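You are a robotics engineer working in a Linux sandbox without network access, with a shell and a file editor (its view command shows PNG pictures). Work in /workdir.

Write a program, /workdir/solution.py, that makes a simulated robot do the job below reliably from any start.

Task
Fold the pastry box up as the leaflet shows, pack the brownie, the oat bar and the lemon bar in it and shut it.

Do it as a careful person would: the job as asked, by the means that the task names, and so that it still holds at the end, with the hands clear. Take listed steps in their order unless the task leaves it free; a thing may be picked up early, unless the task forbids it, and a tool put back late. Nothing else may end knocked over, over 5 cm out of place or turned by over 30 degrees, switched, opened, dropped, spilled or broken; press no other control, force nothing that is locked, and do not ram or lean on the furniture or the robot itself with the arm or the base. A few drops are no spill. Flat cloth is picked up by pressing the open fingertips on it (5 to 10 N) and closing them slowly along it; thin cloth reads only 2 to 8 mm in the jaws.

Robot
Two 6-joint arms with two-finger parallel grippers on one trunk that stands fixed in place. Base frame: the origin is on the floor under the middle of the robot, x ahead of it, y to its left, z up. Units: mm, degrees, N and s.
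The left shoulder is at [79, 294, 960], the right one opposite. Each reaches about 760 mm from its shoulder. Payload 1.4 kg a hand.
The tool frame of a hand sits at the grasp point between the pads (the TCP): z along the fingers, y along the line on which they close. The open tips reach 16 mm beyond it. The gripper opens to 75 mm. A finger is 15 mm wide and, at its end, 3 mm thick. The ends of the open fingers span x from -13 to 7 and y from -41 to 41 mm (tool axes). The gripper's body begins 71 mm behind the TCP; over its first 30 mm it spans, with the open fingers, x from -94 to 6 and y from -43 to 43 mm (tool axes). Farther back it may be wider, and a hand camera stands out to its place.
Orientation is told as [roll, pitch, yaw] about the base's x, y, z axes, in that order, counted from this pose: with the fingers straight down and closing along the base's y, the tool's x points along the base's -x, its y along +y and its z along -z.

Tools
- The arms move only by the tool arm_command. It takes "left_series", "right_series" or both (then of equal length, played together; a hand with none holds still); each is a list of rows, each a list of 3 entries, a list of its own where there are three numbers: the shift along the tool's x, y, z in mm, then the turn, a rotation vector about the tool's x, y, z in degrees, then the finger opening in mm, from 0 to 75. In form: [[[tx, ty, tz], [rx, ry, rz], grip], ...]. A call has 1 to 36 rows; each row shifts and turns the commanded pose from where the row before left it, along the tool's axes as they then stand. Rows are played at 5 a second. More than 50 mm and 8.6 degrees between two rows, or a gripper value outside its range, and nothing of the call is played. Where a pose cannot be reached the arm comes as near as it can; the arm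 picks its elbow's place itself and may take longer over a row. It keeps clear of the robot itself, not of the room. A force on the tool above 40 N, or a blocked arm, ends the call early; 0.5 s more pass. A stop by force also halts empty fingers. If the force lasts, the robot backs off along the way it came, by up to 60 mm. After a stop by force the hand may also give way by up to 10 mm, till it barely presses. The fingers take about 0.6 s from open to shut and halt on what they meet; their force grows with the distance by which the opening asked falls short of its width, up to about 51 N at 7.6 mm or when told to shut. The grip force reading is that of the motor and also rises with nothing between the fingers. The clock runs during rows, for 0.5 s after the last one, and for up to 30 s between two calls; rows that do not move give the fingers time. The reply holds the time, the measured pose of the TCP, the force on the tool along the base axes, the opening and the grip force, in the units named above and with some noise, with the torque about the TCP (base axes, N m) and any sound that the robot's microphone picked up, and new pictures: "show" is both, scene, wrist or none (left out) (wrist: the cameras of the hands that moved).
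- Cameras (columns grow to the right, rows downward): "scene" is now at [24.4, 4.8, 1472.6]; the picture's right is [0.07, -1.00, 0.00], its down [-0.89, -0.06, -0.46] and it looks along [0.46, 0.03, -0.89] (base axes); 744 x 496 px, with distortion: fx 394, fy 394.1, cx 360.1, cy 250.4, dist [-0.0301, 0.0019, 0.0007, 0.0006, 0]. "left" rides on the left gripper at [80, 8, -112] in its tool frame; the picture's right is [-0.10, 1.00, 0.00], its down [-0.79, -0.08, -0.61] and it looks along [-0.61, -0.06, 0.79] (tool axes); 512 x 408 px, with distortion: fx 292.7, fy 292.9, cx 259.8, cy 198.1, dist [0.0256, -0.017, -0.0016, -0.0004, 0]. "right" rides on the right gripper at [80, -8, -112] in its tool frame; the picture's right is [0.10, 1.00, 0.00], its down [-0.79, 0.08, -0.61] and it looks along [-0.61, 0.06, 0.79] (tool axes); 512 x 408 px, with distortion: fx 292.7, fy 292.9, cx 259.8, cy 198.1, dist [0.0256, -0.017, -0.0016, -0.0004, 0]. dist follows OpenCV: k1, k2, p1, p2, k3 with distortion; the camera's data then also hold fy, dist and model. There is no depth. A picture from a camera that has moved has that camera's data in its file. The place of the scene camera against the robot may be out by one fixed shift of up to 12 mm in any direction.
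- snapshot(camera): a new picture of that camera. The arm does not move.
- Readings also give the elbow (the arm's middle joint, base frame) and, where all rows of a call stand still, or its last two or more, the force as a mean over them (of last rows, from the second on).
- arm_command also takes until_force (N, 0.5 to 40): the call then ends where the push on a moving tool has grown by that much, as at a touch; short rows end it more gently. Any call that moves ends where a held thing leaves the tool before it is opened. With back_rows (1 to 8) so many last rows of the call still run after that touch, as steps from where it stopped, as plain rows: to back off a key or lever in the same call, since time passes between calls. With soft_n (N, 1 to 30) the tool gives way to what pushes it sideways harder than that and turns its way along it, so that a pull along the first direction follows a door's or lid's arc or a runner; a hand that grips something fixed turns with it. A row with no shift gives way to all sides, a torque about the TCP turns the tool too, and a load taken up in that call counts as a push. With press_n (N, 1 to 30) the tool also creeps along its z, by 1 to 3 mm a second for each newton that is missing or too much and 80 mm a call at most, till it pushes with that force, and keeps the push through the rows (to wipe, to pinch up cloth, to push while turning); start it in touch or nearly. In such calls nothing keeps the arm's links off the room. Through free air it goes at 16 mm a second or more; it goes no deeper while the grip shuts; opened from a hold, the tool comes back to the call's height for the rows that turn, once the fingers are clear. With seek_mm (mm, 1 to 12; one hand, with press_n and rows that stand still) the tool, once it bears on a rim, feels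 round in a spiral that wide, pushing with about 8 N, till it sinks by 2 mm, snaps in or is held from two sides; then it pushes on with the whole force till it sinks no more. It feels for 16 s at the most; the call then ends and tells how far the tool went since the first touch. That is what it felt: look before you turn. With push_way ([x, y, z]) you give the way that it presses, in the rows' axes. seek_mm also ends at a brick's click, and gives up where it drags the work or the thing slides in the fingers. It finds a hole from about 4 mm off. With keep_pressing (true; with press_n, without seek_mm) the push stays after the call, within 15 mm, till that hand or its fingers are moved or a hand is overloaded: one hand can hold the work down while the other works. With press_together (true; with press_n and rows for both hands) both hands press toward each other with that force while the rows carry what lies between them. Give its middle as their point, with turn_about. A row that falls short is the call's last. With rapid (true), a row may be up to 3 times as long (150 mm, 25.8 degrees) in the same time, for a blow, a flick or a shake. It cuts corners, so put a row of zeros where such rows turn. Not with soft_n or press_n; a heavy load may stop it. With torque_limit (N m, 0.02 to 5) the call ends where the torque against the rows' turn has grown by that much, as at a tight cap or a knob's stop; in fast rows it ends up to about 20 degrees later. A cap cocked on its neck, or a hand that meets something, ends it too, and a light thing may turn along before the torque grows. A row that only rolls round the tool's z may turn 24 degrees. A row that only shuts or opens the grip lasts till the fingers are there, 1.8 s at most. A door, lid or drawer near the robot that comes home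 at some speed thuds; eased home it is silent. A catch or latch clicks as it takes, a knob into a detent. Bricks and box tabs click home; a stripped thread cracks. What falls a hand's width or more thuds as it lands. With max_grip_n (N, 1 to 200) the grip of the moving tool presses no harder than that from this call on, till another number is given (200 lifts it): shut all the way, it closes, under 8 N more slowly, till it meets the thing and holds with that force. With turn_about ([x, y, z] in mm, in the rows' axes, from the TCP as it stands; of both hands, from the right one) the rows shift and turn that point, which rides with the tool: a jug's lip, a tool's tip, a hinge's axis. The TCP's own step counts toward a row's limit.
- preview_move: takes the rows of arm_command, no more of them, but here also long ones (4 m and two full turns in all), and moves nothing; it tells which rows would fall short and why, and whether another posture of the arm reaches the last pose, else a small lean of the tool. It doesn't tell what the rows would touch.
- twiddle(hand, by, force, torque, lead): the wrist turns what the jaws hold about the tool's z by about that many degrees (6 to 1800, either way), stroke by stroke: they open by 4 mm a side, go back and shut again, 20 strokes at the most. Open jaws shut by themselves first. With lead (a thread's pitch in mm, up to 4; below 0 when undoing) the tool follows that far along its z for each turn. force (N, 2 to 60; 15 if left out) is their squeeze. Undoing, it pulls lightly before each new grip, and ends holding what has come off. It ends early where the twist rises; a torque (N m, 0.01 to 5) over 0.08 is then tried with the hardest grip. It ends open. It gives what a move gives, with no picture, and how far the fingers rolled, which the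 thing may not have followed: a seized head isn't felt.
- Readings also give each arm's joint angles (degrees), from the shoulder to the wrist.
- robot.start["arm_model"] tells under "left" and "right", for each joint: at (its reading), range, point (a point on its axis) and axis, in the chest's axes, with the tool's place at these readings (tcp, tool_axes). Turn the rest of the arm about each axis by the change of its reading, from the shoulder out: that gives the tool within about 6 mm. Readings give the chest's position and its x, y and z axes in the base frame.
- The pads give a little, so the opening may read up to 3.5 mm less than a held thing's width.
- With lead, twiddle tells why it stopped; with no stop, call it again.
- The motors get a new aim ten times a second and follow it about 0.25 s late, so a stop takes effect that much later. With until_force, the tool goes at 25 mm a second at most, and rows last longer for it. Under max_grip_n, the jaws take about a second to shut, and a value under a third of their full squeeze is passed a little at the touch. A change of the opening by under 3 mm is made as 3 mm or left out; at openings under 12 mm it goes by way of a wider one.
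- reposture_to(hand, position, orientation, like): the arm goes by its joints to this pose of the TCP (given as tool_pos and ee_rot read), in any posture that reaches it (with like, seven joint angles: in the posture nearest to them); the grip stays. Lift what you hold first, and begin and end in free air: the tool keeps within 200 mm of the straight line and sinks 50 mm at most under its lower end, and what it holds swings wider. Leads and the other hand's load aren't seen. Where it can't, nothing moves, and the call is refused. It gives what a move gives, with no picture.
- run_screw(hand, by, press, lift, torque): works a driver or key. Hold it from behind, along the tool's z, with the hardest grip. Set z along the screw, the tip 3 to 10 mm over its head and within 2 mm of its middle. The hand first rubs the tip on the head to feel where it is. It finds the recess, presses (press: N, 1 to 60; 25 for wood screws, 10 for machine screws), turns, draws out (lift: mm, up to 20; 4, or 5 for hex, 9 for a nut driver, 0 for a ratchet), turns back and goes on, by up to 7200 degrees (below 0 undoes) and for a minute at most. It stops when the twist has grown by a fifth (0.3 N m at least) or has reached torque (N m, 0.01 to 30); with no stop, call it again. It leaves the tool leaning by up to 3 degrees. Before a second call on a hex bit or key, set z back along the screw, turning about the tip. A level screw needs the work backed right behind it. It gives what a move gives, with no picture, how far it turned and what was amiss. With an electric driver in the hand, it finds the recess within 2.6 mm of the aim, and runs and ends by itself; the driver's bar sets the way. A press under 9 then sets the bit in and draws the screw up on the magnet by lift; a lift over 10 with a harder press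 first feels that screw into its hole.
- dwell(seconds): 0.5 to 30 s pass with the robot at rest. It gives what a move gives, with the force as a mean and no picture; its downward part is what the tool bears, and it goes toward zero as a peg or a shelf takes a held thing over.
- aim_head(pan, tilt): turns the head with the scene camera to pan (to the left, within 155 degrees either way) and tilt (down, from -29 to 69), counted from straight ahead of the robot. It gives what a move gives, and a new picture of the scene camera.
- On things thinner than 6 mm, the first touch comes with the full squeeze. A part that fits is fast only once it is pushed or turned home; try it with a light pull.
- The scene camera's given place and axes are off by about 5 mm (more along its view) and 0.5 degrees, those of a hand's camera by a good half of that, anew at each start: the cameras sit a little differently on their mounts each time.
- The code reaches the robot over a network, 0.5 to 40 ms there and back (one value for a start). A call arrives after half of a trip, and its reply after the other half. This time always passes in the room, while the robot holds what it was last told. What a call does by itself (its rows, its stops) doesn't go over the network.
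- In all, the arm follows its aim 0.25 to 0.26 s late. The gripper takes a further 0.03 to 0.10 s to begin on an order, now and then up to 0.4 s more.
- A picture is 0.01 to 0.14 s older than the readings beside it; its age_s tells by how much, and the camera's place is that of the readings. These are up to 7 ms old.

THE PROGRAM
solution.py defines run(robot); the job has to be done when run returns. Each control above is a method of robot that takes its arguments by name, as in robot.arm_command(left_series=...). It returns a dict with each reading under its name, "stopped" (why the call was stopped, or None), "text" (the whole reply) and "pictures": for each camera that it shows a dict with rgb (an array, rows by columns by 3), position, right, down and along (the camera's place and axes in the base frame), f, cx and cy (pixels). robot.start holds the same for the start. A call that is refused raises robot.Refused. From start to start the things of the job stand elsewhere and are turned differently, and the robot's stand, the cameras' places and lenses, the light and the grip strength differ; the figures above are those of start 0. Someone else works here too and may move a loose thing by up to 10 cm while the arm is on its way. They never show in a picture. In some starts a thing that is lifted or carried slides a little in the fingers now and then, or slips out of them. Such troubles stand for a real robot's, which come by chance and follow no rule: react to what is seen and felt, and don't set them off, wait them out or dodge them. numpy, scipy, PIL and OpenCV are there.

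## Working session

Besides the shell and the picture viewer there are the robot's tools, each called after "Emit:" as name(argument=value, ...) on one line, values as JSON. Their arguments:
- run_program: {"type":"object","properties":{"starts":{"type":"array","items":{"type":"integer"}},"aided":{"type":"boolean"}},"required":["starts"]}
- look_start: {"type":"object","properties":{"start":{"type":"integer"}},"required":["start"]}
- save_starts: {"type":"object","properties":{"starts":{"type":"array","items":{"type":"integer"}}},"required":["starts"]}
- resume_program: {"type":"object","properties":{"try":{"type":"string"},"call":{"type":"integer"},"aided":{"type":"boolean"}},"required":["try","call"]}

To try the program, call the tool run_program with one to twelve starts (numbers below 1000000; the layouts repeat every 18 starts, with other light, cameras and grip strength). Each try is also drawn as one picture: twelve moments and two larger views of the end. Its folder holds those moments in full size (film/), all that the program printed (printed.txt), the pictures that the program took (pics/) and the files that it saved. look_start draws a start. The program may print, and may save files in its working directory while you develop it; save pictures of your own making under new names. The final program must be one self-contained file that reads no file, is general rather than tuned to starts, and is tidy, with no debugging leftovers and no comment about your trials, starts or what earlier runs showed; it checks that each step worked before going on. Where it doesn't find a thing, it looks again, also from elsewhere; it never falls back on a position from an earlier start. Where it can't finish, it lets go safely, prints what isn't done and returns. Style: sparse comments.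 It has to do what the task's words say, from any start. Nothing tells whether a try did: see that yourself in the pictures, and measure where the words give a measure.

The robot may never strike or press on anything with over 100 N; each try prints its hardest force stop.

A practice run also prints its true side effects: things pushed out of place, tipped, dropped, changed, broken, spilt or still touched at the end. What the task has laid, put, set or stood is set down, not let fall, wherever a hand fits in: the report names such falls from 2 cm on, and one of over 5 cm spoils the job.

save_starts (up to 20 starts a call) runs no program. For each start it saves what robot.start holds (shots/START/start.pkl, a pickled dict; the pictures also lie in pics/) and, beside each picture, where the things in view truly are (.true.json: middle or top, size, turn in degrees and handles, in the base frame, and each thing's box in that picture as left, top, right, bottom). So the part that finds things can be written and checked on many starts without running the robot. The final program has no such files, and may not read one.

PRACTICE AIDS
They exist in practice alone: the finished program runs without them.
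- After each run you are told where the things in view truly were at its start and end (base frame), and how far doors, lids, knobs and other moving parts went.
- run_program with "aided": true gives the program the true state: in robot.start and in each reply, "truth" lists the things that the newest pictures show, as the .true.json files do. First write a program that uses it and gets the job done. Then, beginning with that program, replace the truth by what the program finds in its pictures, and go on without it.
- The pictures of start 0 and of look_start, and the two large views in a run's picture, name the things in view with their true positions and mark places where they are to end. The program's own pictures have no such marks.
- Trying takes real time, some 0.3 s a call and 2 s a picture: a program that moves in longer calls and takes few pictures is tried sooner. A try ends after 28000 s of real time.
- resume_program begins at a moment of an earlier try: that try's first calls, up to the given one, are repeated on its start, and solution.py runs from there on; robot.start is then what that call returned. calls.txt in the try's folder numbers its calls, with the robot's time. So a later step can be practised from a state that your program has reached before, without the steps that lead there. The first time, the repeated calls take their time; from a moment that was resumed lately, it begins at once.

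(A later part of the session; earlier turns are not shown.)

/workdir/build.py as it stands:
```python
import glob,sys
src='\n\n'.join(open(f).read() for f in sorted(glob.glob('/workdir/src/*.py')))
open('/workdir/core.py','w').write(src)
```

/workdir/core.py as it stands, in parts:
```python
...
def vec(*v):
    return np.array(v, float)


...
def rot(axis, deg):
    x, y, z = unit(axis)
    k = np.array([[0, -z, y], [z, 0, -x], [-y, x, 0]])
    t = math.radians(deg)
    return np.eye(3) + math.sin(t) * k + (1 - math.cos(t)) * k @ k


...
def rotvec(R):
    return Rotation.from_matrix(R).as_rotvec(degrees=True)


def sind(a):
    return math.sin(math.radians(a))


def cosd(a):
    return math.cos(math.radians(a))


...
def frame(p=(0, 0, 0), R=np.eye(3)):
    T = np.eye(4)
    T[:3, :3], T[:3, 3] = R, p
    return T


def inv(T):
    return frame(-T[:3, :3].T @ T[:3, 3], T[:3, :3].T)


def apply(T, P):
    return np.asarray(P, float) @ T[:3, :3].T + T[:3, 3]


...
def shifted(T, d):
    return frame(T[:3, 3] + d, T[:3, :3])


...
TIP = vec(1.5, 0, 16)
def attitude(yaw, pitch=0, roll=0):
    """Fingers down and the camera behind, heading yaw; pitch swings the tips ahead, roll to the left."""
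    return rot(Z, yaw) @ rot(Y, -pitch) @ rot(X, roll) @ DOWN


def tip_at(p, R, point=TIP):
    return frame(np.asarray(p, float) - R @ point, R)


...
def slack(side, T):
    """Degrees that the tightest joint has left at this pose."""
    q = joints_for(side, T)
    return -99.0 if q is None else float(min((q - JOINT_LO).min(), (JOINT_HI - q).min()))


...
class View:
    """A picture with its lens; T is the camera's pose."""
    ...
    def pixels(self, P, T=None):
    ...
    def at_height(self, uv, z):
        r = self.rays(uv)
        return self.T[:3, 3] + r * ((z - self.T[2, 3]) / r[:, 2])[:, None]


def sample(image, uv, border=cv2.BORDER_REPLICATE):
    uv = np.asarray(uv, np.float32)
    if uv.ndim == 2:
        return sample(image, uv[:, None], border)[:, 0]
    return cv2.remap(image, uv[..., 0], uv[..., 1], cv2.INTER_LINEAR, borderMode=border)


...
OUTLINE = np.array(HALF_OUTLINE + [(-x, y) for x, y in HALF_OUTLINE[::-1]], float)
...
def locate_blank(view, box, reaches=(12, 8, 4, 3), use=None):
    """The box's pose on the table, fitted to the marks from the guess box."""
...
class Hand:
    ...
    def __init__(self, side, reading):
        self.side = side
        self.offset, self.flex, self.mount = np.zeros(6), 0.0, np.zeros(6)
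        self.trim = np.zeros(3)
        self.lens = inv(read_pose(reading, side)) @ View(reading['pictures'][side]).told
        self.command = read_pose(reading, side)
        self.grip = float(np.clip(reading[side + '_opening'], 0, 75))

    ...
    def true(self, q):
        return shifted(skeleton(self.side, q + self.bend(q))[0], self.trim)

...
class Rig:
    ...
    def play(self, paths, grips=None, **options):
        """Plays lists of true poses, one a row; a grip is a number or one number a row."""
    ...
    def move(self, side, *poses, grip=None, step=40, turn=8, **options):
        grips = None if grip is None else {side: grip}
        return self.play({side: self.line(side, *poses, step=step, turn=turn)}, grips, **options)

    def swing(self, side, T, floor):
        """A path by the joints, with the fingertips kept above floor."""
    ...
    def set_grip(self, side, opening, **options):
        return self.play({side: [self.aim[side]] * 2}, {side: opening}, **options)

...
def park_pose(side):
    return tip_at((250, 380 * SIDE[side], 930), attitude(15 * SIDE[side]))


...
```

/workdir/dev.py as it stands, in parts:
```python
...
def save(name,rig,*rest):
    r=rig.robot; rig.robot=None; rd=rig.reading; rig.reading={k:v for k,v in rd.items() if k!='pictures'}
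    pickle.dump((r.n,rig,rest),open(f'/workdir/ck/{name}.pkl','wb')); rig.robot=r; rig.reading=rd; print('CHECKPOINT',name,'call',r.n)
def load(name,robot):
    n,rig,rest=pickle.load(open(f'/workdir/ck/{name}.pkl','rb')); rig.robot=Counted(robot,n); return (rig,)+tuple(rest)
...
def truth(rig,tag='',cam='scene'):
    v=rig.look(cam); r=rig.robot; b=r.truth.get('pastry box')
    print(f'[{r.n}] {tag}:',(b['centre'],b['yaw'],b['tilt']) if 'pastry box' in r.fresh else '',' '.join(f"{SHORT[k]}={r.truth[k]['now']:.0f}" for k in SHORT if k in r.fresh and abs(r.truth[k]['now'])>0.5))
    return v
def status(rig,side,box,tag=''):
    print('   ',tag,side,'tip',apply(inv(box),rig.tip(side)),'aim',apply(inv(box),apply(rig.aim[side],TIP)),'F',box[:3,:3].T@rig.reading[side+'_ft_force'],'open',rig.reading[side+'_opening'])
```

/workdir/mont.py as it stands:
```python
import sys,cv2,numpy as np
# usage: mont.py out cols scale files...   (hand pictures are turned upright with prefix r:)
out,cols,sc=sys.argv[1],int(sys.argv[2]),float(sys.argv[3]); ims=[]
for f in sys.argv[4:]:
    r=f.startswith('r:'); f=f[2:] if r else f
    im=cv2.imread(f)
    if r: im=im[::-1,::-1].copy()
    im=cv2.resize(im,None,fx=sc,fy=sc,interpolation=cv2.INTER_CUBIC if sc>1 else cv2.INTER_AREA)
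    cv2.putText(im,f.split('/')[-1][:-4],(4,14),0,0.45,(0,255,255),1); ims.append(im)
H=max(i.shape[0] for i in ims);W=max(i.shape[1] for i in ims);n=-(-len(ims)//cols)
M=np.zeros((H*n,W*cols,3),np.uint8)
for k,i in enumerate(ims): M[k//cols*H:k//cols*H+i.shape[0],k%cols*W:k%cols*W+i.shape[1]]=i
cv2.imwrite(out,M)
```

```bash
cd /workdir; d=$(ls -d runs/* | tail -1); head -c 2500 $d/printed.txt
```

```text
left 291 307
left 422 442
left 357 374
left 440 469
left 321 352
left 277 292
right 256 275
right 483 511
right 351 373
right 314 345
right 232 235
right 138 163
[372.3 -85.9 739.1] [0.  0.  8.5]
[ 1.6  7.4 -5.7 -0.4 -0.   0.1]
[-0.2  0.   0.4  0.9 -0.2 -0.9] [ 1.8  0.6 -2.4  0.1  0.1  0. ] 0.014
[-0.2 -0.7  0.6  0.7 -1.1 -3.1] [-0.5  0.7  2.8 -0.  -0.2 -0.3] 0.058
[[-0.1 -0.1  0.   0.  -0.  -0. ]
 [ 1.3 -0.1  0.2 -0.5  0.4  0.6]
 [-1.8 -1.1  2.   2.6 -0.9  0. ]
 [ 0.2 -0.8 -0.2  0.3 -0.5 -0. ]
 [-0.7 -0.1  0.7  0.3  1.1 -0.1]
 [ 0.2  1.2  0.6 -2.2  0.6 -1.3]
 [ 2.5  0.   0.1  0.3  0.   0.5]
 [-1.7  0.3 -0.1 -0.8  0.1 -0.6]
 [ 2.5 -0.6  2.1  1.   1.2  0.5]
 [ 0.2  0.7  1.  -2.4 -0.8  1.1]
 [-1.2  0.3 -0.8  1.   1.   0.4]
 [-0.1  0.1  0.  -0.7 -1.2 -0. ]
 [-1.7 -0.1  1.5  0.4 -1.2 -0.7]]
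[ 0.   0.4 -2.6 -1.1  1.6 -1.1 -0.3  0.4  0.6  0.3  0.3  0.6 -0.3  0.4 -1.9 -0.2  3.5 -0.2 -0.  -0.1 -0.3 -0.1 -0.5  0.3  0.3  0.1]
CHECKPOINT cal_379_-87 call 34
     left tip [ 0.  58.8 12.9] aim [-0. 60. 12.] F [ 1.7 -3.7 -1. ] open 0.0
     left tip [ 0.3 59.7  8.6] aim [-0. 60.  8.] F [ 1.8 -4.1 -0.5] open 0.0
     left tip [ 0.2 59.9  6.2] aim [-0. 60.  5.] F [ 1.  -1.1  0.4] open 0.0
     left tip [-0.2 59.6  4.7] aim [-0. 60.  3.] F [-2.9  2.9  2.4] open 0.0
     left tip [-0.4 59.5  4.3] aim [-0. 60.  1.] F [ 1.2 -2.2  4.9] open 0.0
     left tip [-0.7 59.6  3.6] aim [-0. 60. -2.] F [ 1.3 -1.4  9.8] open 0.0
     left tip [-0.3 60.1  2.5] aim [-0. 60. -5.] F [-2.8  1.8 14.1] open 0.0
     left tip [-0.8 60.3  1.7] aim [ -0.  60. -10.] F [-1.   0.2 20. ] open 0.0
     left tip [-1.  60.7  0.7] aim [ -0.  60. -15.] F [-1.5  1.7 27.1] open 0.0
     left tip [-0.5 60.1  2.8] aim [-0. 60. -5.] F [-1.6  2.  12.8] open 0.0
     left tip [-0.6 59.6  3.8] aim [-0. 60.  0.] F [ 0.9 -1.3  7.4] open 0.0
     left tip [-0.1 59.2  5.3] aim [-0. 60.  5.] F [ 2.3 -2.1  0. ] open 0.0
     left tip [-0.4 60.7  9.3] aim [-0. 60. 10.] F [ 1.6 -2.1 -1.1] open 0.0
     right tip [  0.4 -60.3  11.3] aim [  0. -60.  12.] F [-1.  -0.9  1.3] open 0.0
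     right tip [  0.5 -60.6   7.8] aim [  0. -60.   8.] F [0.8 0.5 0.7] open 0.0
     right tip [  0.2 -60.8   4.8] aim [  0. -60.   5.] F [0.  0.3 0.7] open 0.0
     right tip [  0.1 -60.9   3.9] aim [  0. -60.   3.] F [-0.6  0.2  2.9] open 0.0
     right tip [ -0.  -60.9   3.4] aim [  0. -60.   1.] F [-1.  -0.2  6.3] open 0.0
     right tip [ -0.4 -61.    2.7] aim [  0. -60.  -2.] F [-0.3 -0.2 13.2] open 0.0
     right tip [ -0.5 -61.5   1.8]
```

```bash
cd /workdir
cat > solution.py <<'EOF'
import sys; sys.path.insert(0,'/workdir')
from dev import *
def run(robot):
    rig,box=load('cal_379_-87',robot)
    def B(p,yaw,pitch=0,roll=0,pt=TIP): return box@tip_at(p,attitude(yaw,pitch,roll),pt)
    def fly(side,T): rig.play({side:rig.swing(side,shifted(T,40*Z),790)}); rig.move(side,T,step=20)
    fly('left',B((-20,80,-1),-70,30)); status(rig,'left',box)
    toe=vec(7,0,16)
    fly('right',B((155,-30,0),0,0,0,toe)); status(rig,'right',box)
    rig.move('right',B((143,-30,0),0,0,0,toe),step=3); status(rig,'right',box)
    def arc(a,r=51): return B((91.3+r*cosd(a),-30,r*sind(a)),0,0,0,toe)
    for a0,a1 in ((0,15),(15,45)):
        rig.play({'right':[arc(a) for a in np.arange(a0+3,a1+1,3)]}); status(rig,'right',box); truth(rig,a1,'right')
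    for a in (45,70,90,110,130,150):
        rig.play({'right':[arc(b,45) for b in np.arange(min(30,a),a+1,5)]}); status(rig,'right',box); truth(rig,a,'right')
        rig.play({'right':[arc(b,45) for b in np.arange(a,10,-10)]+[arc(10,60)]}); truth(rig,'back','right')
        rig.move('right',arc(8,45))
    rig.robot.dwell(seconds=10); truth(rig,'later','right')
EOF
```

```text
(no output)
```

Emit:
resume_program(try="007_start15", call=34, aided=true)

```text
start 15: the program crashed; ended at 59 s after 2 calls; force stops 1, the hardest at 40 N; side effects: none; picture: runs/008_start15/film.png
truly, at the start (base frame, mm): pastry box middle [379.0, -87.0, 741.0], turned 9.0 degrees; brownie middle [605.0, -350.0, 752.0], turned 143.0 degrees; pastry box inside top [378.0, -85.0, 743.0], turned 9.0 degrees; oat bar middle [507.0, -350.0, 751.0], turned 73.0 degrees; lemon bar middle [574.0, -503.0, 750.0], turned -17.0 degrees; pastry box left back ear middle [242.0, 17.0, 741.0], turned to 0.0 degrees (shut 90.0, open 0.0); pastry box back wall middle [360.0, 36.0, 741.0], turned to -0.0 degrees (shut 90.0, open 0.0); pastry box left side middle [261.0, -104.0, 741.0], turned to -0.0 degrees (shut 90.0, open 0.0); pastry box left lid wing middle [234.0, 141.0, 741.0], turned to 0.0 degrees (shut 90.0, open 0.0); pastry box lid middle [342.0, 154.0, 741.0], turned to 0.0 degrees (shut 90.0, open 0.0); pastry box right back ear middle [478.0, 53.0, 741.0], turned to 0.0 degrees (shut 90.0, open 0.0); pastry box inner wall middle [406.0, -270.0, 741.0], turned to -0.0 degrees (shut 90.0, open 0.0); pastry box left front ear middle [279.0, -226.0, 741.0], turned to -0.0 degrees (shut 90.0, open 0.0); pastry box right side middle [496.0, -69.0, 741.0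], turned to 0.0 degrees (shut 90.0, open 0.0); pastry box wall top middle [402.0, -240.0, 741.0], turned to -0.0 degrees (shut 90.0, open 0.0); pastry box front wall middle [397.0, -209.0, 741.0], turned to -0.0 degrees (shut 90.0, open 0.0)
truly, at the end (base frame, mm): pastry box middle [379.0, -87.0, 741.0], turned 9.0 degrees; brownie middle [605.0, -350.0, 752.0], turned 143.0 degrees; pastry box inside top [378.0, -85.0, 743.0], turned 9.0 degrees; oat bar middle [507.0, -350.0, 751.0], turned 73.0 degrees; lemon bar middle [574.0, -503.0, 750.0], turned -17.0 degrees; pastry box back wall middle [360.0, 36.0, 742.0], turned to 0.0 degrees (shut 90.0, open 0.0); pastry box left back ear middle [242.0, 17.0, 742.0], turned to 0.0 degrees (shut 90.0, open 0.0); pastry box left side middle [261.0, -105.0, 742.0], turned to 0.0 degrees (shut 90.0, open 0.0); pastry box right back ear middle [478.0, 52.0, 742.0], turned to 0.0 degrees (shut 90.0, open 0.0); pastry box lid middle [342.0, 154.0, 742.0], turned to -0.0 degrees (shut 90.0, open 0.0); pastry box right side middle [496.0, -69.0, 742.0], turned to 0.0 degrees (shut 90.0, open 0.0); pastry box left lid wing middle [234.0, 141.0, 742.0], turned to -0.0 degrees (shut 90.0, open 0.0); pastry box right lid wing middle [449.0, 174.0, 742.0], turned to 0.0 degrees (shut 90.0, open 0.0); pastry box front wall middle [397.0, -210.0, 742.0], turned to 0.0 degrees (shut 90.0, open 0.0); pastry box left front ear middle [279.0, -226.0, 742.0], turned to -0.0 degrees (shut 90.0, open 0.0); pastry box wall top middle [402.0, -240.0, 742.0], turned to -0.0 degrees (shut 90.0, open 0.0)
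truly, parts that move: pastry box left back ear turns from 90 (shut) to 0 (open) degrees: 0 at the start, 0 to 0 on the way, 0 at the end; pastry box back wall turns from 90 (shut) to 0 (open) degrees: -0 at the start, -0 to -0 on the way, 0 at the end; pastry box left side turns from 90 (shut) to 0 (open) degrees: -0 at the start, -0 to -0 on the way, 0 at the end; pastry box left lid wing turns from 90 (shut) to 0 (open) degrees: 0 at the start, 0 to 0 on the way, -0 at the end; pastry box lid turns from 90 (shut) to 0 (open) degrees: 0 at the start, 0 to 0 on the way, -0 at the end; pastry box right back ear turns from 90 (shut) to 0 (open) degrees: 0 at the start, 0 to 0 on the way, 0 at the end; pastry box inner wall turns from 90 (shut) to 0 (open) degrees: -0 at the start, -0 to -0 on the way, -0 at the end; pastry box left front ear turns from 90 (shut) to 0 (open) degrees: -0 at the start, -0 to -0 on the way, -0 at the end
  [36] stopped stopped in row 2 (left hand): the force on the tool passed its limit at 40 N (the readings are from after the stop); the commanded pose is now the measured one
     left tip [-16.8  80.3   7.3] aim [-16.8  80.3   7.3] F [ 1.3 -1.   2.8] open 10.0
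Traceback (most recent call last):
  File "solution.py", line 9, in run
    fly('right',B((155,-30,0),0,0,0,toe)); status(rig,'right',box)
    ~~~^^^^^^^^^^^^^^^^^^^^^^^^^^^^^^^^^^
  File "solution.py", line 6, in fly
    def fly(side,T): rig.play({side:rig.swing(side,shifted(T,40*Z),790)}); rig.move(side,T,step=20)
                     ~~~~~~~~^^^^^^^^^^^^^^^^^^^^^^^^^^^^^^^^^^^^^^^^^^^^
  File "/workdir/core.py", line 444, in play
    rows[side] = [(T, hand.as_read(T), float(np.clip(grip[min(i, len(grip) - 1)], 0, 75)))
                      ~~~~~~~~~~~~^^^
  File "/workdir/core.py", line 415, in as_read
    raise Failed(f'the {self.side} hand cannot reach {np.round(T[:3, 3])}')
core.Failed: the right hand cannot reach [ 511. -118.  809.]
```

```bash
cd /workdir; cat > t.py <<'EOF'
import pickle,json
from core import *
ims=[]
for s in range(18):
    st=pickle.load(open(f'shots/{s}/start.pkl','rb'))
    b=[t for t in json.load(open(f'shots/{s}/pics/000_scene.true.json'))['things'] if t['name']=='pastry box'][0]
    v=View(st['pictures']['scene']); c=4.2
    gy,gx=np.meshgrid(np.arange(800,-700,-c),np.arange(950,-150,-c))
    im=sample(v.rgb,v.pixels(np.stack([gx,gy,gx*0+740],-1)),cv2.BORDER_CONSTANT)
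    im=np.clip(im*(110/np.median(im[80:180,100:250])),0,255).astype(np.uint8)
    px=lambda p:(int((800-p[1])/c),int((950-p[0])/c))
    B=frame(b['centre'],rot(Z,b['yaw']))
    cv2.polylines(im,[np.array([px(apply(B,(x,y,0))) for x,y in OUTLINE])],True,(255,255,0),1)
    for y in (300,-300): cv2.circle(im,px((60,y)),int(475/c),(0,255,0),1); cv2.circle(im,px((60,y)),4,(0,255,0),-1)
    cv2.drawMarker(im,px((330,0)),(255,0,0),0,10)
    cv2.putText(im,str(s),(4,16),0,.6,(255,255,0),2); ims.append(im)
ims+=[im*0]*2
cv2.imwrite('v/a.png',np.vstack([np.hstack(ims[i:i+4]) for i in range(0,20,4)])[:,:,::-1])
v=View(pickle.load(open('shots/3/start.pkl','rb'))['pictures']['scene']); print(v.at_height([[178,331],[580,349],[95,471]],919))
EOF
python3 t.py
```

```text
[[ 153.92595402  332.03802268  919.        ]
 [ 155.89887073 -370.13823592  919.        ]
 [ -59.00533289  392.81386857  919.        ]]
```

View /workdir/v/a.png

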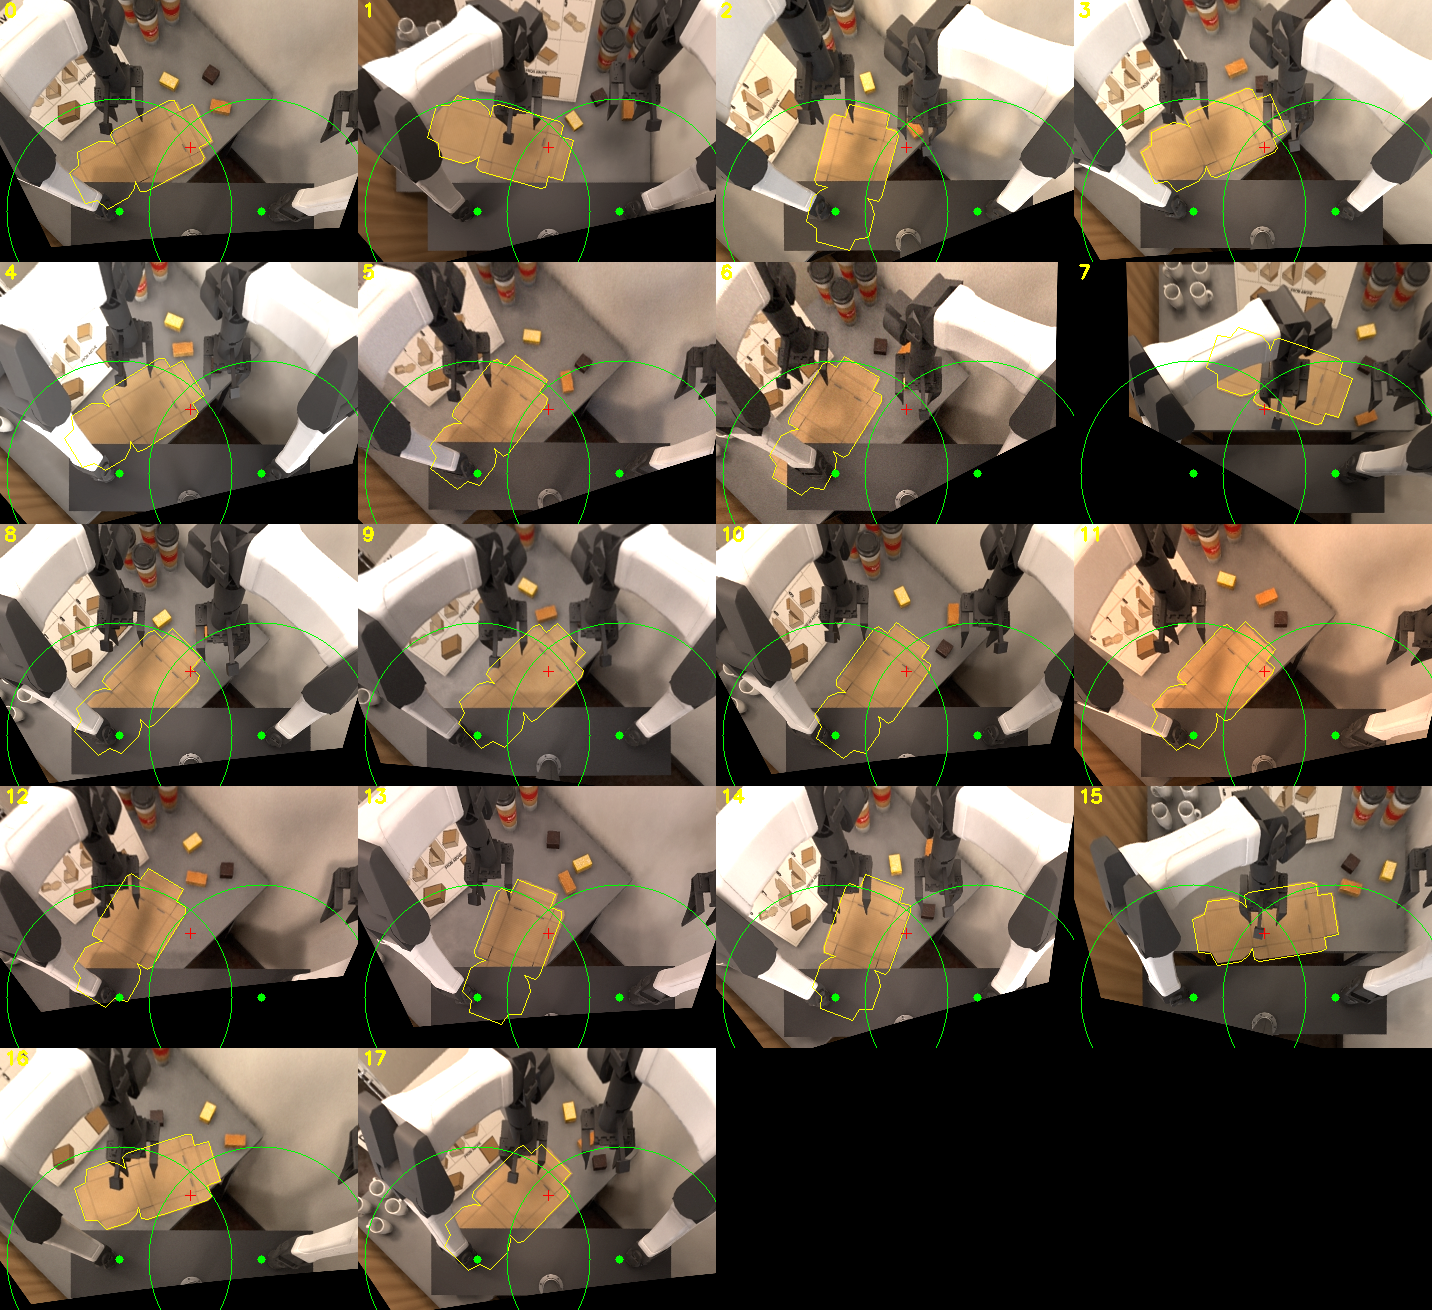

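```bash
cd /workdir
cat > solution.py <<'EOF'
import sys; sys.path.insert(0,'/workdir')
from dev import *
def run(robot):
    rig,box=load('cal_379_-87',robot)
    def B(p,yaw,pitch=0,roll=0,pt=TIP): return box@tip_at(p,attitude(yaw,pitch,roll),pt)
    def fly(side,T):
        rig.play({side:rig.swing(side,shifted(T,40*Z),790)}); rig.play({side:[shifted(T,z*Z) for z in (25,15,10,7,4,2,0)]})
    toe=vec(7,0,16)
    fly('left',B((-20,80,-1),-70,30,0,toe)); status(rig,'left',box)
    R=attitude(10,12,0)
    def at(x,z): return box@tip_at((x,-60,z),R,toe)
    fly('right',at(155,0)); status(rig,'right',box)
    rig.move('right',at(143,0),step=3); status(rig,'right',box)
    def arc(a,r=51): return at(91.3+r*cosd(a),r*sind(a))
    for a0,a1 in ((0,15),(15,45)):
        rig.play({'right':[arc(a) for a in np.arange(a0+3,a1+1,3)]}); status(rig,'right',box); truth(rig,a1,'right')
    for a in (45,70,90,110,130,150):
        rig.play({'right':[arc(b,45) for b in np.arange(min(30,a),a+1,5)]}); status(rig,'right',box); truth(rig,a,'right')
        rig.play({'right':[arc(b,45) for b in np.arange(a,10,-10)]+[arc(10,60)]}); truth(rig,'back','right')
        rig.move('right',arc(8,45))
    rig.robot.dwell(seconds=10); truth(rig,'later','right')
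EOF
```

```text
(no output)
```

Emit:
resume_program(try="007_start15", call=34, aided=true)

```text
start 15: the program ran to its end; ended at 121 s after 41 calls; force stops 0; side effects: bake box is still touched; picture: runs/009_start15/film.png
truly, at the start (base frame, mm): pastry box middle [379.0, -87.0, 741.0], turned 9.0 degrees; brownie middle [605.0, -350.0, 752.0], turned 143.0 degrees; pastry box inside top [378.0, -85.0, 743.0], turned 9.0 degrees; oat bar middle [507.0, -350.0, 751.0], turned 73.0 degrees; lemon bar middle [574.0, -503.0, 750.0], turned -17.0 degrees; pastry box left back ear middle [242.0, 17.0, 741.0], turned to 0.0 degrees (shut 90.0, open 0.0); pastry box back wall middle [360.0, 36.0, 741.0], turned to -0.0 degrees (shut 90.0, open 0.0); pastry box left side middle [261.0, -104.0, 741.0], turned to -0.0 degrees (shut 90.0, open 0.0); pastry box left lid wing middle [234.0, 141.0, 741.0], turned to 0.0 degrees (shut 90.0, open 0.0); pastry box lid middle [342.0, 154.0, 741.0], turned to 0.0 degrees (shut 90.0, open 0.0); pastry box right back ear middle [478.0, 53.0, 741.0], turned to 0.0 degrees (shut 90.0, open 0.0); pastry box inner wall middle [406.0, -270.0, 741.0], turned to -0.0 degrees (shut 90.0, open 0.0); pastry box left front ear middle [279.0, -226.0, 741.0], turned to -0.0 degrees (shut 90.0, open 0.0); pastry box right side middle [496.0, -69.0, 741.0], turned to 0.0 degrees (shut 90.0, open 0.0); pastry box wall top middle [402.0, -240.0, 741.0], turned to -0.0 degrees (shut 90.0, open 0.0); pastry box front wall middle [397.0, -209.0, 741.0], turned to -0.0 degrees (shut 90.0, open 0.0)
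truly, at the end (base frame, mm): pastry box middle [380.0, -89.0, 741.0], turned 9.0 degrees; pastry box inside top [380.0, -87.0, 743.0], turned 9.0 degrees; lemon bar middle [574.0, -503.0, 750.0], turned -17.0 degrees; pastry box back wall middle [362.0, 34.0, 741.0], turned to 0.0 degrees (shut 90.0, open 0.0); pastry box right side middle [498.0, -71.0, 742.0], turned to 0.5 degrees (shut 90.0, open 0.0); pastry box right front ear middle [516.0, -193.0, 742.0], turned to -0.0 degrees (shut 90.0, open 0.0); pastry box left back ear middle [244.0, 14.0, 742.0], turned to 0.0 degrees (shut 90.0, open 0.0); pastry box left side middle [262.0, -107.0, 742.0], turned to 0.0 degrees (shut 90.0, open 0.0); pastry box right back ear middle [480.0, 50.0, 742.0], turned to -0.0 degrees (shut 90.0, open 0.0); pastry box front wall middle [399.0, -212.0, 742.0], turned to -0.0 degrees (shut 90.0, open 0.0); pastry box lid middle [344.0, 151.0, 741.0], turned to -0.0 degrees (shut 90.0, open 0.0); pastry box wall top middle [403.0, -243.0, 742.0], turned to -0.0 degrees (shut 90.0, open 0.0); pastry box left lid wing middle [236.0, 139.0, 741.0], turned to -0.0 degrees (shut 90.0, open 0.0); pastry box inner wall middle [408.0, -273.0, 742.0], turned to 0.0 degrees (shut 90.0, open 0.0); pastry box right lid wing middle [451.0, 171.0, 742.0], turned to 0.0 degrees (shut 90.0, open 0.0); pastry box left front ear middle [281.0, -228.0, 742.0], turned to -0.0 degrees (shut 90.0, open 0.0)
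truly, parts that move: pastry box left back ear turns from 90 (shut) to 0 (open) degrees: 0 at the start, 0 to 0 on the way, 0 at the end; pastry box back wall turns from 90 (shut) to 0 (open) degrees: -0 at the start, -0 to -0 on the way, 0 at the end; pastry box left side turns from 90 (shut) to 0 (open) degrees: -0 at the start, -0 to -0 on the way, 0 at the end; pastry box left lid wing turns from 90 (shut) to 0 (open) degrees: 0 at the start, 0 to 0 on the way, -0 at the end; pastry box lid turns from 90 (shut) to 0 (open) degrees: 0 at the start, 0 to 0 on the way, -0 at the end; pastry box right back ear turns from 90 (shut) to 0 (open) degrees: 0 at the start, 0 to 0 on the way, -0 at the end; pastry box inner wall turns from 90 (shut) to 0 (open) degrees: -0 at the start, -0 to -0 on the way, 0 at the end; pastry box left front ear turns from 90 (shut) to 0 (open) degrees: -0 at the start, -0 to -0 on the way, -0 at the end
     left tip [-17.2  76.1   5.9] aim [-18.4  75.5   1.8] F [-1.3  3.  11.7] open 0.0
     right tip [159.7 -59.9   1.2] aim [160.3 -59.1   1.1] F [-6.6 -1.7  0.9] open 0.0
     right tip [152.4 -59.1   1.2] aim [148.3 -59.1   1.1] F [ 7.4  0.7 -0.8] open 0.0
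     right tip [145.8 -59.1  12.6] aim [145.9 -59.1  14.3] F [ 2.1  0.2 -0.9] open 0.0
[41] 15: ([379.0, -87.0, 741.0], 9.0, 0) 
     right tip [131.4 -60.2  36. ] aim [132.7 -59.1  37.2] F [2.6 0.1 0.1] open 0.0
[43] 45: ([379.0, -87.0, 741.0], 9.0, 0) 
     right tip [127.6 -60.4  31.6] aim [128.4 -59.1  33. ] F [ 3.   0.8 -0.6] open 0.0
[45] 45: ([379.0, -87.0, 741.0], 9.0, 0) 
[47] back: ([379.0, -87.0, 741.0], 9.0, 0) 
     right tip [110.1 -58.7  42. ] aim [112.  -59.1  43.4] F [ 0.  -0.5  0.7] open 0.0
[50] 70: ([379.0, -87.0, 741.0], 9.0, 0) 
[52] back: ([379.0, -88.0, 741.0], 9.0, 0) 
     right tip [ 95.3 -60.4  45.2] aim [ 96.6 -59.1  46.1] F [ 2.5  0.8 -0.5] open 0.0
[55] 90: ([379.0, -88.0, 741.0], 9.0, 0) 
[57] back: ([379.0, -88.0, 741.0], 9.0, 0) 
     right tip [ 80.  -59.4  43.5] aim [ 81.2 -59.1  43.4] F [ 4.6  1.1 -0.8] open 0.0
[60] 110: ([379.0, -88.0, 741.0], 9.0, 0) 
[62] back: ([379.0, -88.0, 741.0], 9.0, 0) 
     right tip [ 66.9 -59.1  35.7] aim [ 67.7 -59.1  35.6] F [ 2.1  0.4 -1.9] open 0.0
[65] 130: ([380.0, -88.0, 741.0], 9.0, 0) 
[67] back: ([380.0, -88.0, 741.0], 9.0, 0) 
     right tip [ 58.  -57.8  23.8] aim [ 57.6 -59.1  23.6] F [ 2.5  0.7 -0.7] open 0.0
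[70] 150: ([380.0, -89.0, 741.0], 9.0, 0) 
[72] back: ([380.0, -89.0, 741.0], 9.0, 0) 
[75] later: ([380.0, -89.0, 741.0], 9.0, 0)
```

```bash
cd /workdir; cat > solution.py <<'EOF'
import sys; sys.path.insert(0,'/workdir')
from dev import *
def run(robot):
    rig,box=load('cal_379_-87',robot)
    def B(p,yaw,pitch=0,roll=0,pt=TIP): return box@tip_at(p,attitude(yaw,pitch,roll),pt)
    def fly(side,T):
        rig.play({side:rig.swing(side,shifted(T,40*Z),790)}); rig.play({side:[shifted(T,z*Z) for z in (25,15,10,7,4,2,0)]})
    toe=vec(7,0,16)
    fly('right',B((0,150,-1),40,30,0,toe)); status(rig,'right',box)
    for name,R,pt,g in [('roll0',attitude(0,0,0),vec(1.5,-1.5,16),0),('roll30',attitude(0,0,-30),vec(1.5,0,16),0),('roll55',attitude(0,0,-55),vec(1.5,0,16),0),
                      ('roll55open',attitude(0,0,-55),vec(1.5,11,16),20),('flat-20',attitude(90,-20),vec(7,0,16),0),('heel',attitude(-90,50),vec(7,0,16),0)]:
        def at(y,z): return box@tip_at((20,y,z),R,pt)
        print(name,slack('left',at(390,0)))
        rig.set_grip('left',g)
        z0=2 if name=='flat-20' else -1
        fly('left',at(392,z0)); status(rig,'left',box)
        rig.move('left',at(376,z0),step=2); status(rig,'left',box)
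        rig.play({'left':[at(334+42*cosd(a),42*sind(a)+z0) for a in np.arange(2,22,2)]}); status(rig,'left',box); truth(rig,name)
        rig.move('left',at(400,20),at(400,50),step=10)
EOF
```

```text
(no output)
```

Emit:
resume_program(try="007_start15", call=34, aided=true)

```text
start 15: the program ran to its end; ended at 133 s after 44 calls; force stops 0; side effects: none; picture: runs/010_start15/film.png
truly, at the start (base frame, mm): pastry box middle [379.0, -87.0, 741.0], turned 9.0 degrees; brownie middle [605.0, -350.0, 752.0], turned 143.0 degrees; pastry box inside top [378.0, -85.0, 743.0], turned 9.0 degrees; oat bar middle [507.0, -350.0, 751.0], turned 73.0 degrees; lemon bar middle [574.0, -503.0, 750.0], turned -17.0 degrees; pastry box left back ear middle [242.0, 17.0, 741.0], turned to 0.0 degrees (shut 90.0, open 0.0); pastry box back wall middle [360.0, 36.0, 741.0], turned to -0.0 degrees (shut 90.0, open 0.0); pastry box left side middle [261.0, -104.0, 741.0], turned to -0.0 degrees (shut 90.0, open 0.0); pastry box left lid wing middle [234.0, 141.0, 741.0], turned to 0.0 degrees (shut 90.0, open 0.0); pastry box lid middle [342.0, 154.0, 741.0], turned to 0.0 degrees (shut 90.0, open 0.0); pastry box right back ear middle [478.0, 53.0, 741.0], turned to 0.0 degrees (shut 90.0, open 0.0); pastry box inner wall middle [406.0, -270.0, 741.0], turned to -0.0 degrees (shut 90.0, open 0.0); pastry box left front ear middle [279.0, -226.0, 741.0], turned to -0.0 degrees (shut 90.0, open 0.0); pastry box right side middle [496.0, -69.0, 741.0], turned to 0.0 degrees (shut 90.0, open 0.0); pastry box wall top middle [402.0, -240.0, 741.0], turned to -0.0 degrees (shut 90.0, open 0.0); pastry box front wall middle [397.0, -209.0, 741.0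], turned to -0.0 degrees (shut 90.0, open 0.0)
truly, at the end (base frame, mm): pastry box middle [379.0, -90.0, 742.0], turned 9.0 degrees; brownie middle [605.0, -350.0, 752.0], turned 143.0 degrees; pastry box inside top [379.0, -88.0, 743.0], turned 9.0 degrees; lemon bar middle [574.0, -503.0, 750.0], turned -17.0 degrees; pastry box back wall middle [361.0, 33.0, 741.0], turned to -0.0 degrees (shut 90.0, open 0.0); pastry box lid flap middle [326.0, 264.0, 742.0], turned to -0.0 degrees (shut 90.0, open 0.0); pastry box lid middle [343.0, 151.0, 742.0], turned to 0.0 degrees (shut 90.0, open 0.0); pastry box right back ear middle [479.0, 50.0, 742.0], turned to 0.0 degrees (shut 90.0, open 0.0); pastry box left back ear middle [243.0, 14.0, 742.0], turned to 0.0 degrees (shut 90.0, open 0.0); pastry box right lid wing middle [450.0, 171.0, 742.0], turned to 0.0 degrees (shut 90.0, open 0.0); pastry box left lid wing middle [235.0, 138.0, 742.0], turned to 0.0 degrees (shut 90.0, open 0.0); pastry box right side middle [497.0, -72.0, 742.0], turned to 0.0 degrees (shut 90.0, open 0.0); pastry box left side middle [261.0, -107.0, 742.0], turned to 0.0 degrees (shut 90.0, open 0.0); pastry box left front ear middle [280.0, -229.0, 742.0], turned to 0.0 degrees (shut 90.0, open 0.0); pastry box inner wall middle [407.0, -273.0, 742.0], turned to -0.0 degrees (shut 90.0, open 0.0); box leaflet middle [770.0, -58.0, 873.0], turned -79.0 degrees
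truly, parts that move: pastry box left back ear turns from 90 (shut) to 0 (open) degrees: 0 at the start, 0 to 0 on the way, 0 at the end; pastry box back wall turns from 90 (shut) to 0 (open) degrees: -0 at the start, -0 to -0 on the way, -0 at the end; pastry box left side turns from 90 (shut) to 0 (open) degrees: -0 at the start, -0 to -0 on the way, 0 at the end; pastry box left lid wing turns from 90 (shut) to 0 (open) degrees: 0 at the start, 0 to 0 on the way, 0 at the end; pastry box lid turns from 90 (shut) to 0 (open) degrees: 0 at the start, 0 to 3.3 on the way, 0 at the end; pastry box right back ear turns from 90 (shut) to 0 (open) degrees: 0 at the start, 0 to 0 on the way, 0 at the end; pastry box inner wall turns from 90 (shut) to 0 (open) degrees: -0 at the start, -0 to -0 on the way, -0 at the end; pastry box left front ear turns from 90 (shut) to 0 (open) degrees: -0 at the start, -0 to -0 on the way, 0 at the end
     right tip [  4.1 153.2   5.9] aim [  3.6 153.1   1.8] F [-3.6 -3.2 10. ] open 0.0
roll0 52.59938022814855
     left tip [ 20.4 393.6   0.3] aim [ 20.  393.5  -1. ] F [ 0.8 -0.5  0.9] open 0.0
     left tip [ 20.6 383.2  -0.1] aim [ 20.  377.5  -1. ] F [ 0.2  1.9 -0.2] open 0.0
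     left tip [ 20.9 382.4  13. ] aim [ 20.  375.   13.4] F [ 2.2  3.5 -1.2] open 0.0
[42] roll0: ([379.0, -86.0, 741.0], 9.0, 0) lid=3
roll30 54.66192497746998
     left tip [ 19.6 393.7  -0. ] aim [ 20. 392.  -1.] F [-1. -0.  1.] open 0.0
     left tip [ 20.2 381.8  -0.4] aim [ 20. 376.  -1.] F [1.8 7.4 7.5] open 0.0
     left tip [ 19.4 376.3  12.3] aim [ 20.  373.5  13.4] F [1.  0.1 0. ] open 0.0
[49] roll30: ([379.0, -86.0, 742.0], 9.0, 0) 
roll55 37.391603058385705
  [52] stopped stopped in row 4 (left hand): the arm was blocked; the commanded pose is now the measured one
  [53] stopped stopped in row 2 (left hand): the arm was blocked; the commanded pose is now the measured one
     left tip [ 18.4 390.7  36.9] aim [ 18.4 390.7  36.9] F [ 0.6  0.9 -0.2] open 0.0
     left tip [ 21.4 377.4   3.3] aim [ 20. 376.  -1.] F [2.1 4.8 2.7] open 0.0
     left tip [ 20.9 375.4  12.4] aim [ 20.  373.5  13.4] F [-0.7  0.8 -1.3] open 0.0
[56] roll55: ([379.0, -89.0, 742.0], 9.0, 0) 
  [57] stopped stopped in row 6 (left hand): the arm was blocked; the commanded pose is now the measured one
roll55open 36.96383163761857
     left tip [ 21.3 387.2   9.9] aim [ 20.  385.7   8. ] F [-1.5  0.5  3.7] open 19.9
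     left tip [ 20.7 372.7  10. ] aim [ 20.  369.7   8. ] F [1.4 4.3 4.3] open 19.7
     left tip [ 22.2 370.3  20.5] aim [ 20.  367.2  22.4] F [ 1.3  0.8 -1.8] open 20.1
[63] roll55open: ([379.0, -89.0, 742.0], 9.0, 0) 
  [64] stopped stopped in row 6 (left hand): the arm was blocked; the commanded pose is now the measured one
flat-20 43.750002675292706
     left tip [ 22.7 398.    1.7] aim [ 20.  397.2   0.1] F [-0.9  0.5  5.5] open 0.0
     left tip [ 20.4 394.4  -0. ] aim [ 20.  381.2   0.1] F [-4.4 20.1 25.7] open 0.0
     left tip [ 22.4 382.1  11.5] aim [ 20.  378.6  14.5] F [ 1.4  0.4 -1. ] open 0.0
[70] flat-20: ([379.0, -89.0, 742.0], 9.0, 0) 
heel 6.445332901110774
     left tip [ 21.5 390.2   3.1] aim [ 20.  388.5   3.2] F [-0.7  0.6  4.6] open 0.0
     left tip [ 22.9 380.1   2.9] aim [ 20.  372.5   3.2] F [ 0.3 10.2  9.7] open 0.0
     left tip [ 21.7 373.3  15.3] aim [ 20.  369.9  17.6] F [ 1.1  0.8 -0.9] open 0.0
[77] heel: ([379.0, -90.0, 742.0], 9.0, 0)
```

```bash
cd /workdir; d=runs/010_start15; python3 mont.py v/b.png 2 0.9 $(ls $d/pics/*scene.png | tail -n 6 | head -4)
```

```text
(no output)
```

View /workdir/v/b.png

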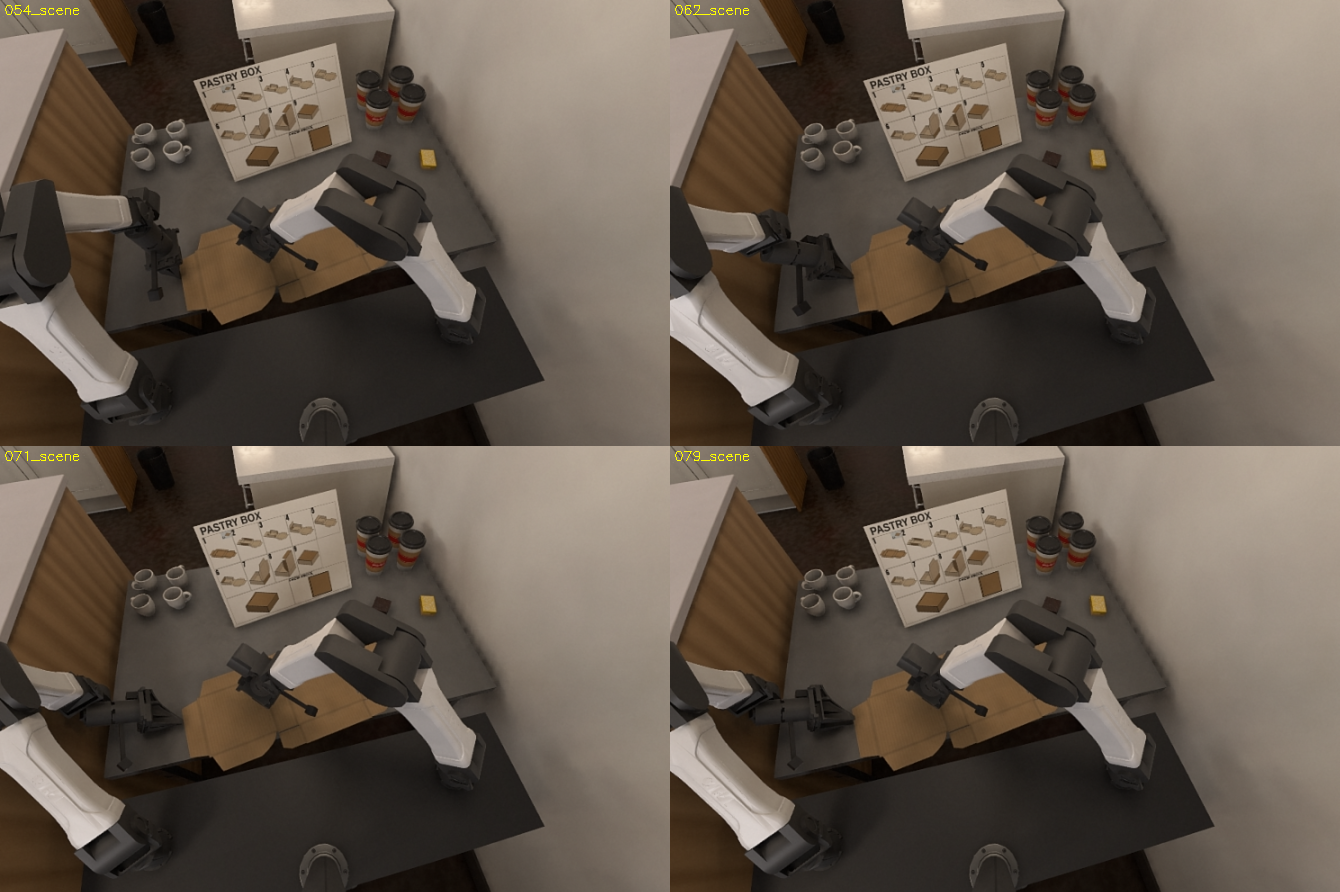

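```bash
cd /workdir
cat > solution.py <<'EOF'
import sys; sys.path.insert(0,'/workdir')
from dev import *
def run(robot):
    rig,box=load('cal_379_-87',robot)
    def B(p,yaw,pitch=0,roll=0,pt=TIP): return box@tip_at(p,attitude(yaw,pitch,roll),pt)
    def fly(side,T,g=None):
        rig.play({side:rig.swing(side,shifted(T,40*Z),790)},{side:g} if g is not None else None); rig.play({side:[shifted(T,z*Z) for z in (25,15,10,7,4,2,0)]})
    def relocate():
        v=truth(rig,'loc'); b,n=locate_blank(v,box,(25,12,6,3)); print('box',b[:3,3],rotvec(b[:3,:3])[2],n); return b
    toe=vec(7,0,16)
    T=B((0,-20,-1),20,10,0,toe)
    fly('right',T,75); status(rig,'right',box)
    goal=frame((375,0,box[2,3]),rot(Z,-8))
    rig.move('right',goal@inv(box)@T,step=8,turn=2); box=goal; status(rig,'right',box)
    rig.move('right',shifted(rig.aim['right'],60*Z),step=15)
    rig.play({'right':rig.swing('right',park_pose('right'),790)},{'right':0})
    box=relocate()
    save('drag',rig,box)
    fly('left',B((-20,80,-1),-50,30,0,toe)); status(rig,'left',box)
    R=attitude(90,15,0); pt=vec(7,0,16)
    def at(x,z): return box@tip_at((x,-30,z),R,pt)
    print(slack('right',at(160,40)))
    fly('right',at(156,-1)); status(rig,'right',box)
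    rig.move('right',at(143,-1),step=2); status(rig,'right',box)
    def arc(a,r=52): return at(91.3+r*cosd(a),r*sind(a)-1)
    for a0,a1 in ((0,15),(15,30),(30,60)):
        rig.play({'right':[arc(a) for a in np.arange(a0+3,a1+1,3)]}); status(rig,'right',box); truth(rig,a1,'right')
    rig.move('right',at(160,45),step=10);truth(rig,'free','right')
    save('lift',rig,box)
EOF
```

```text
(no output)
```

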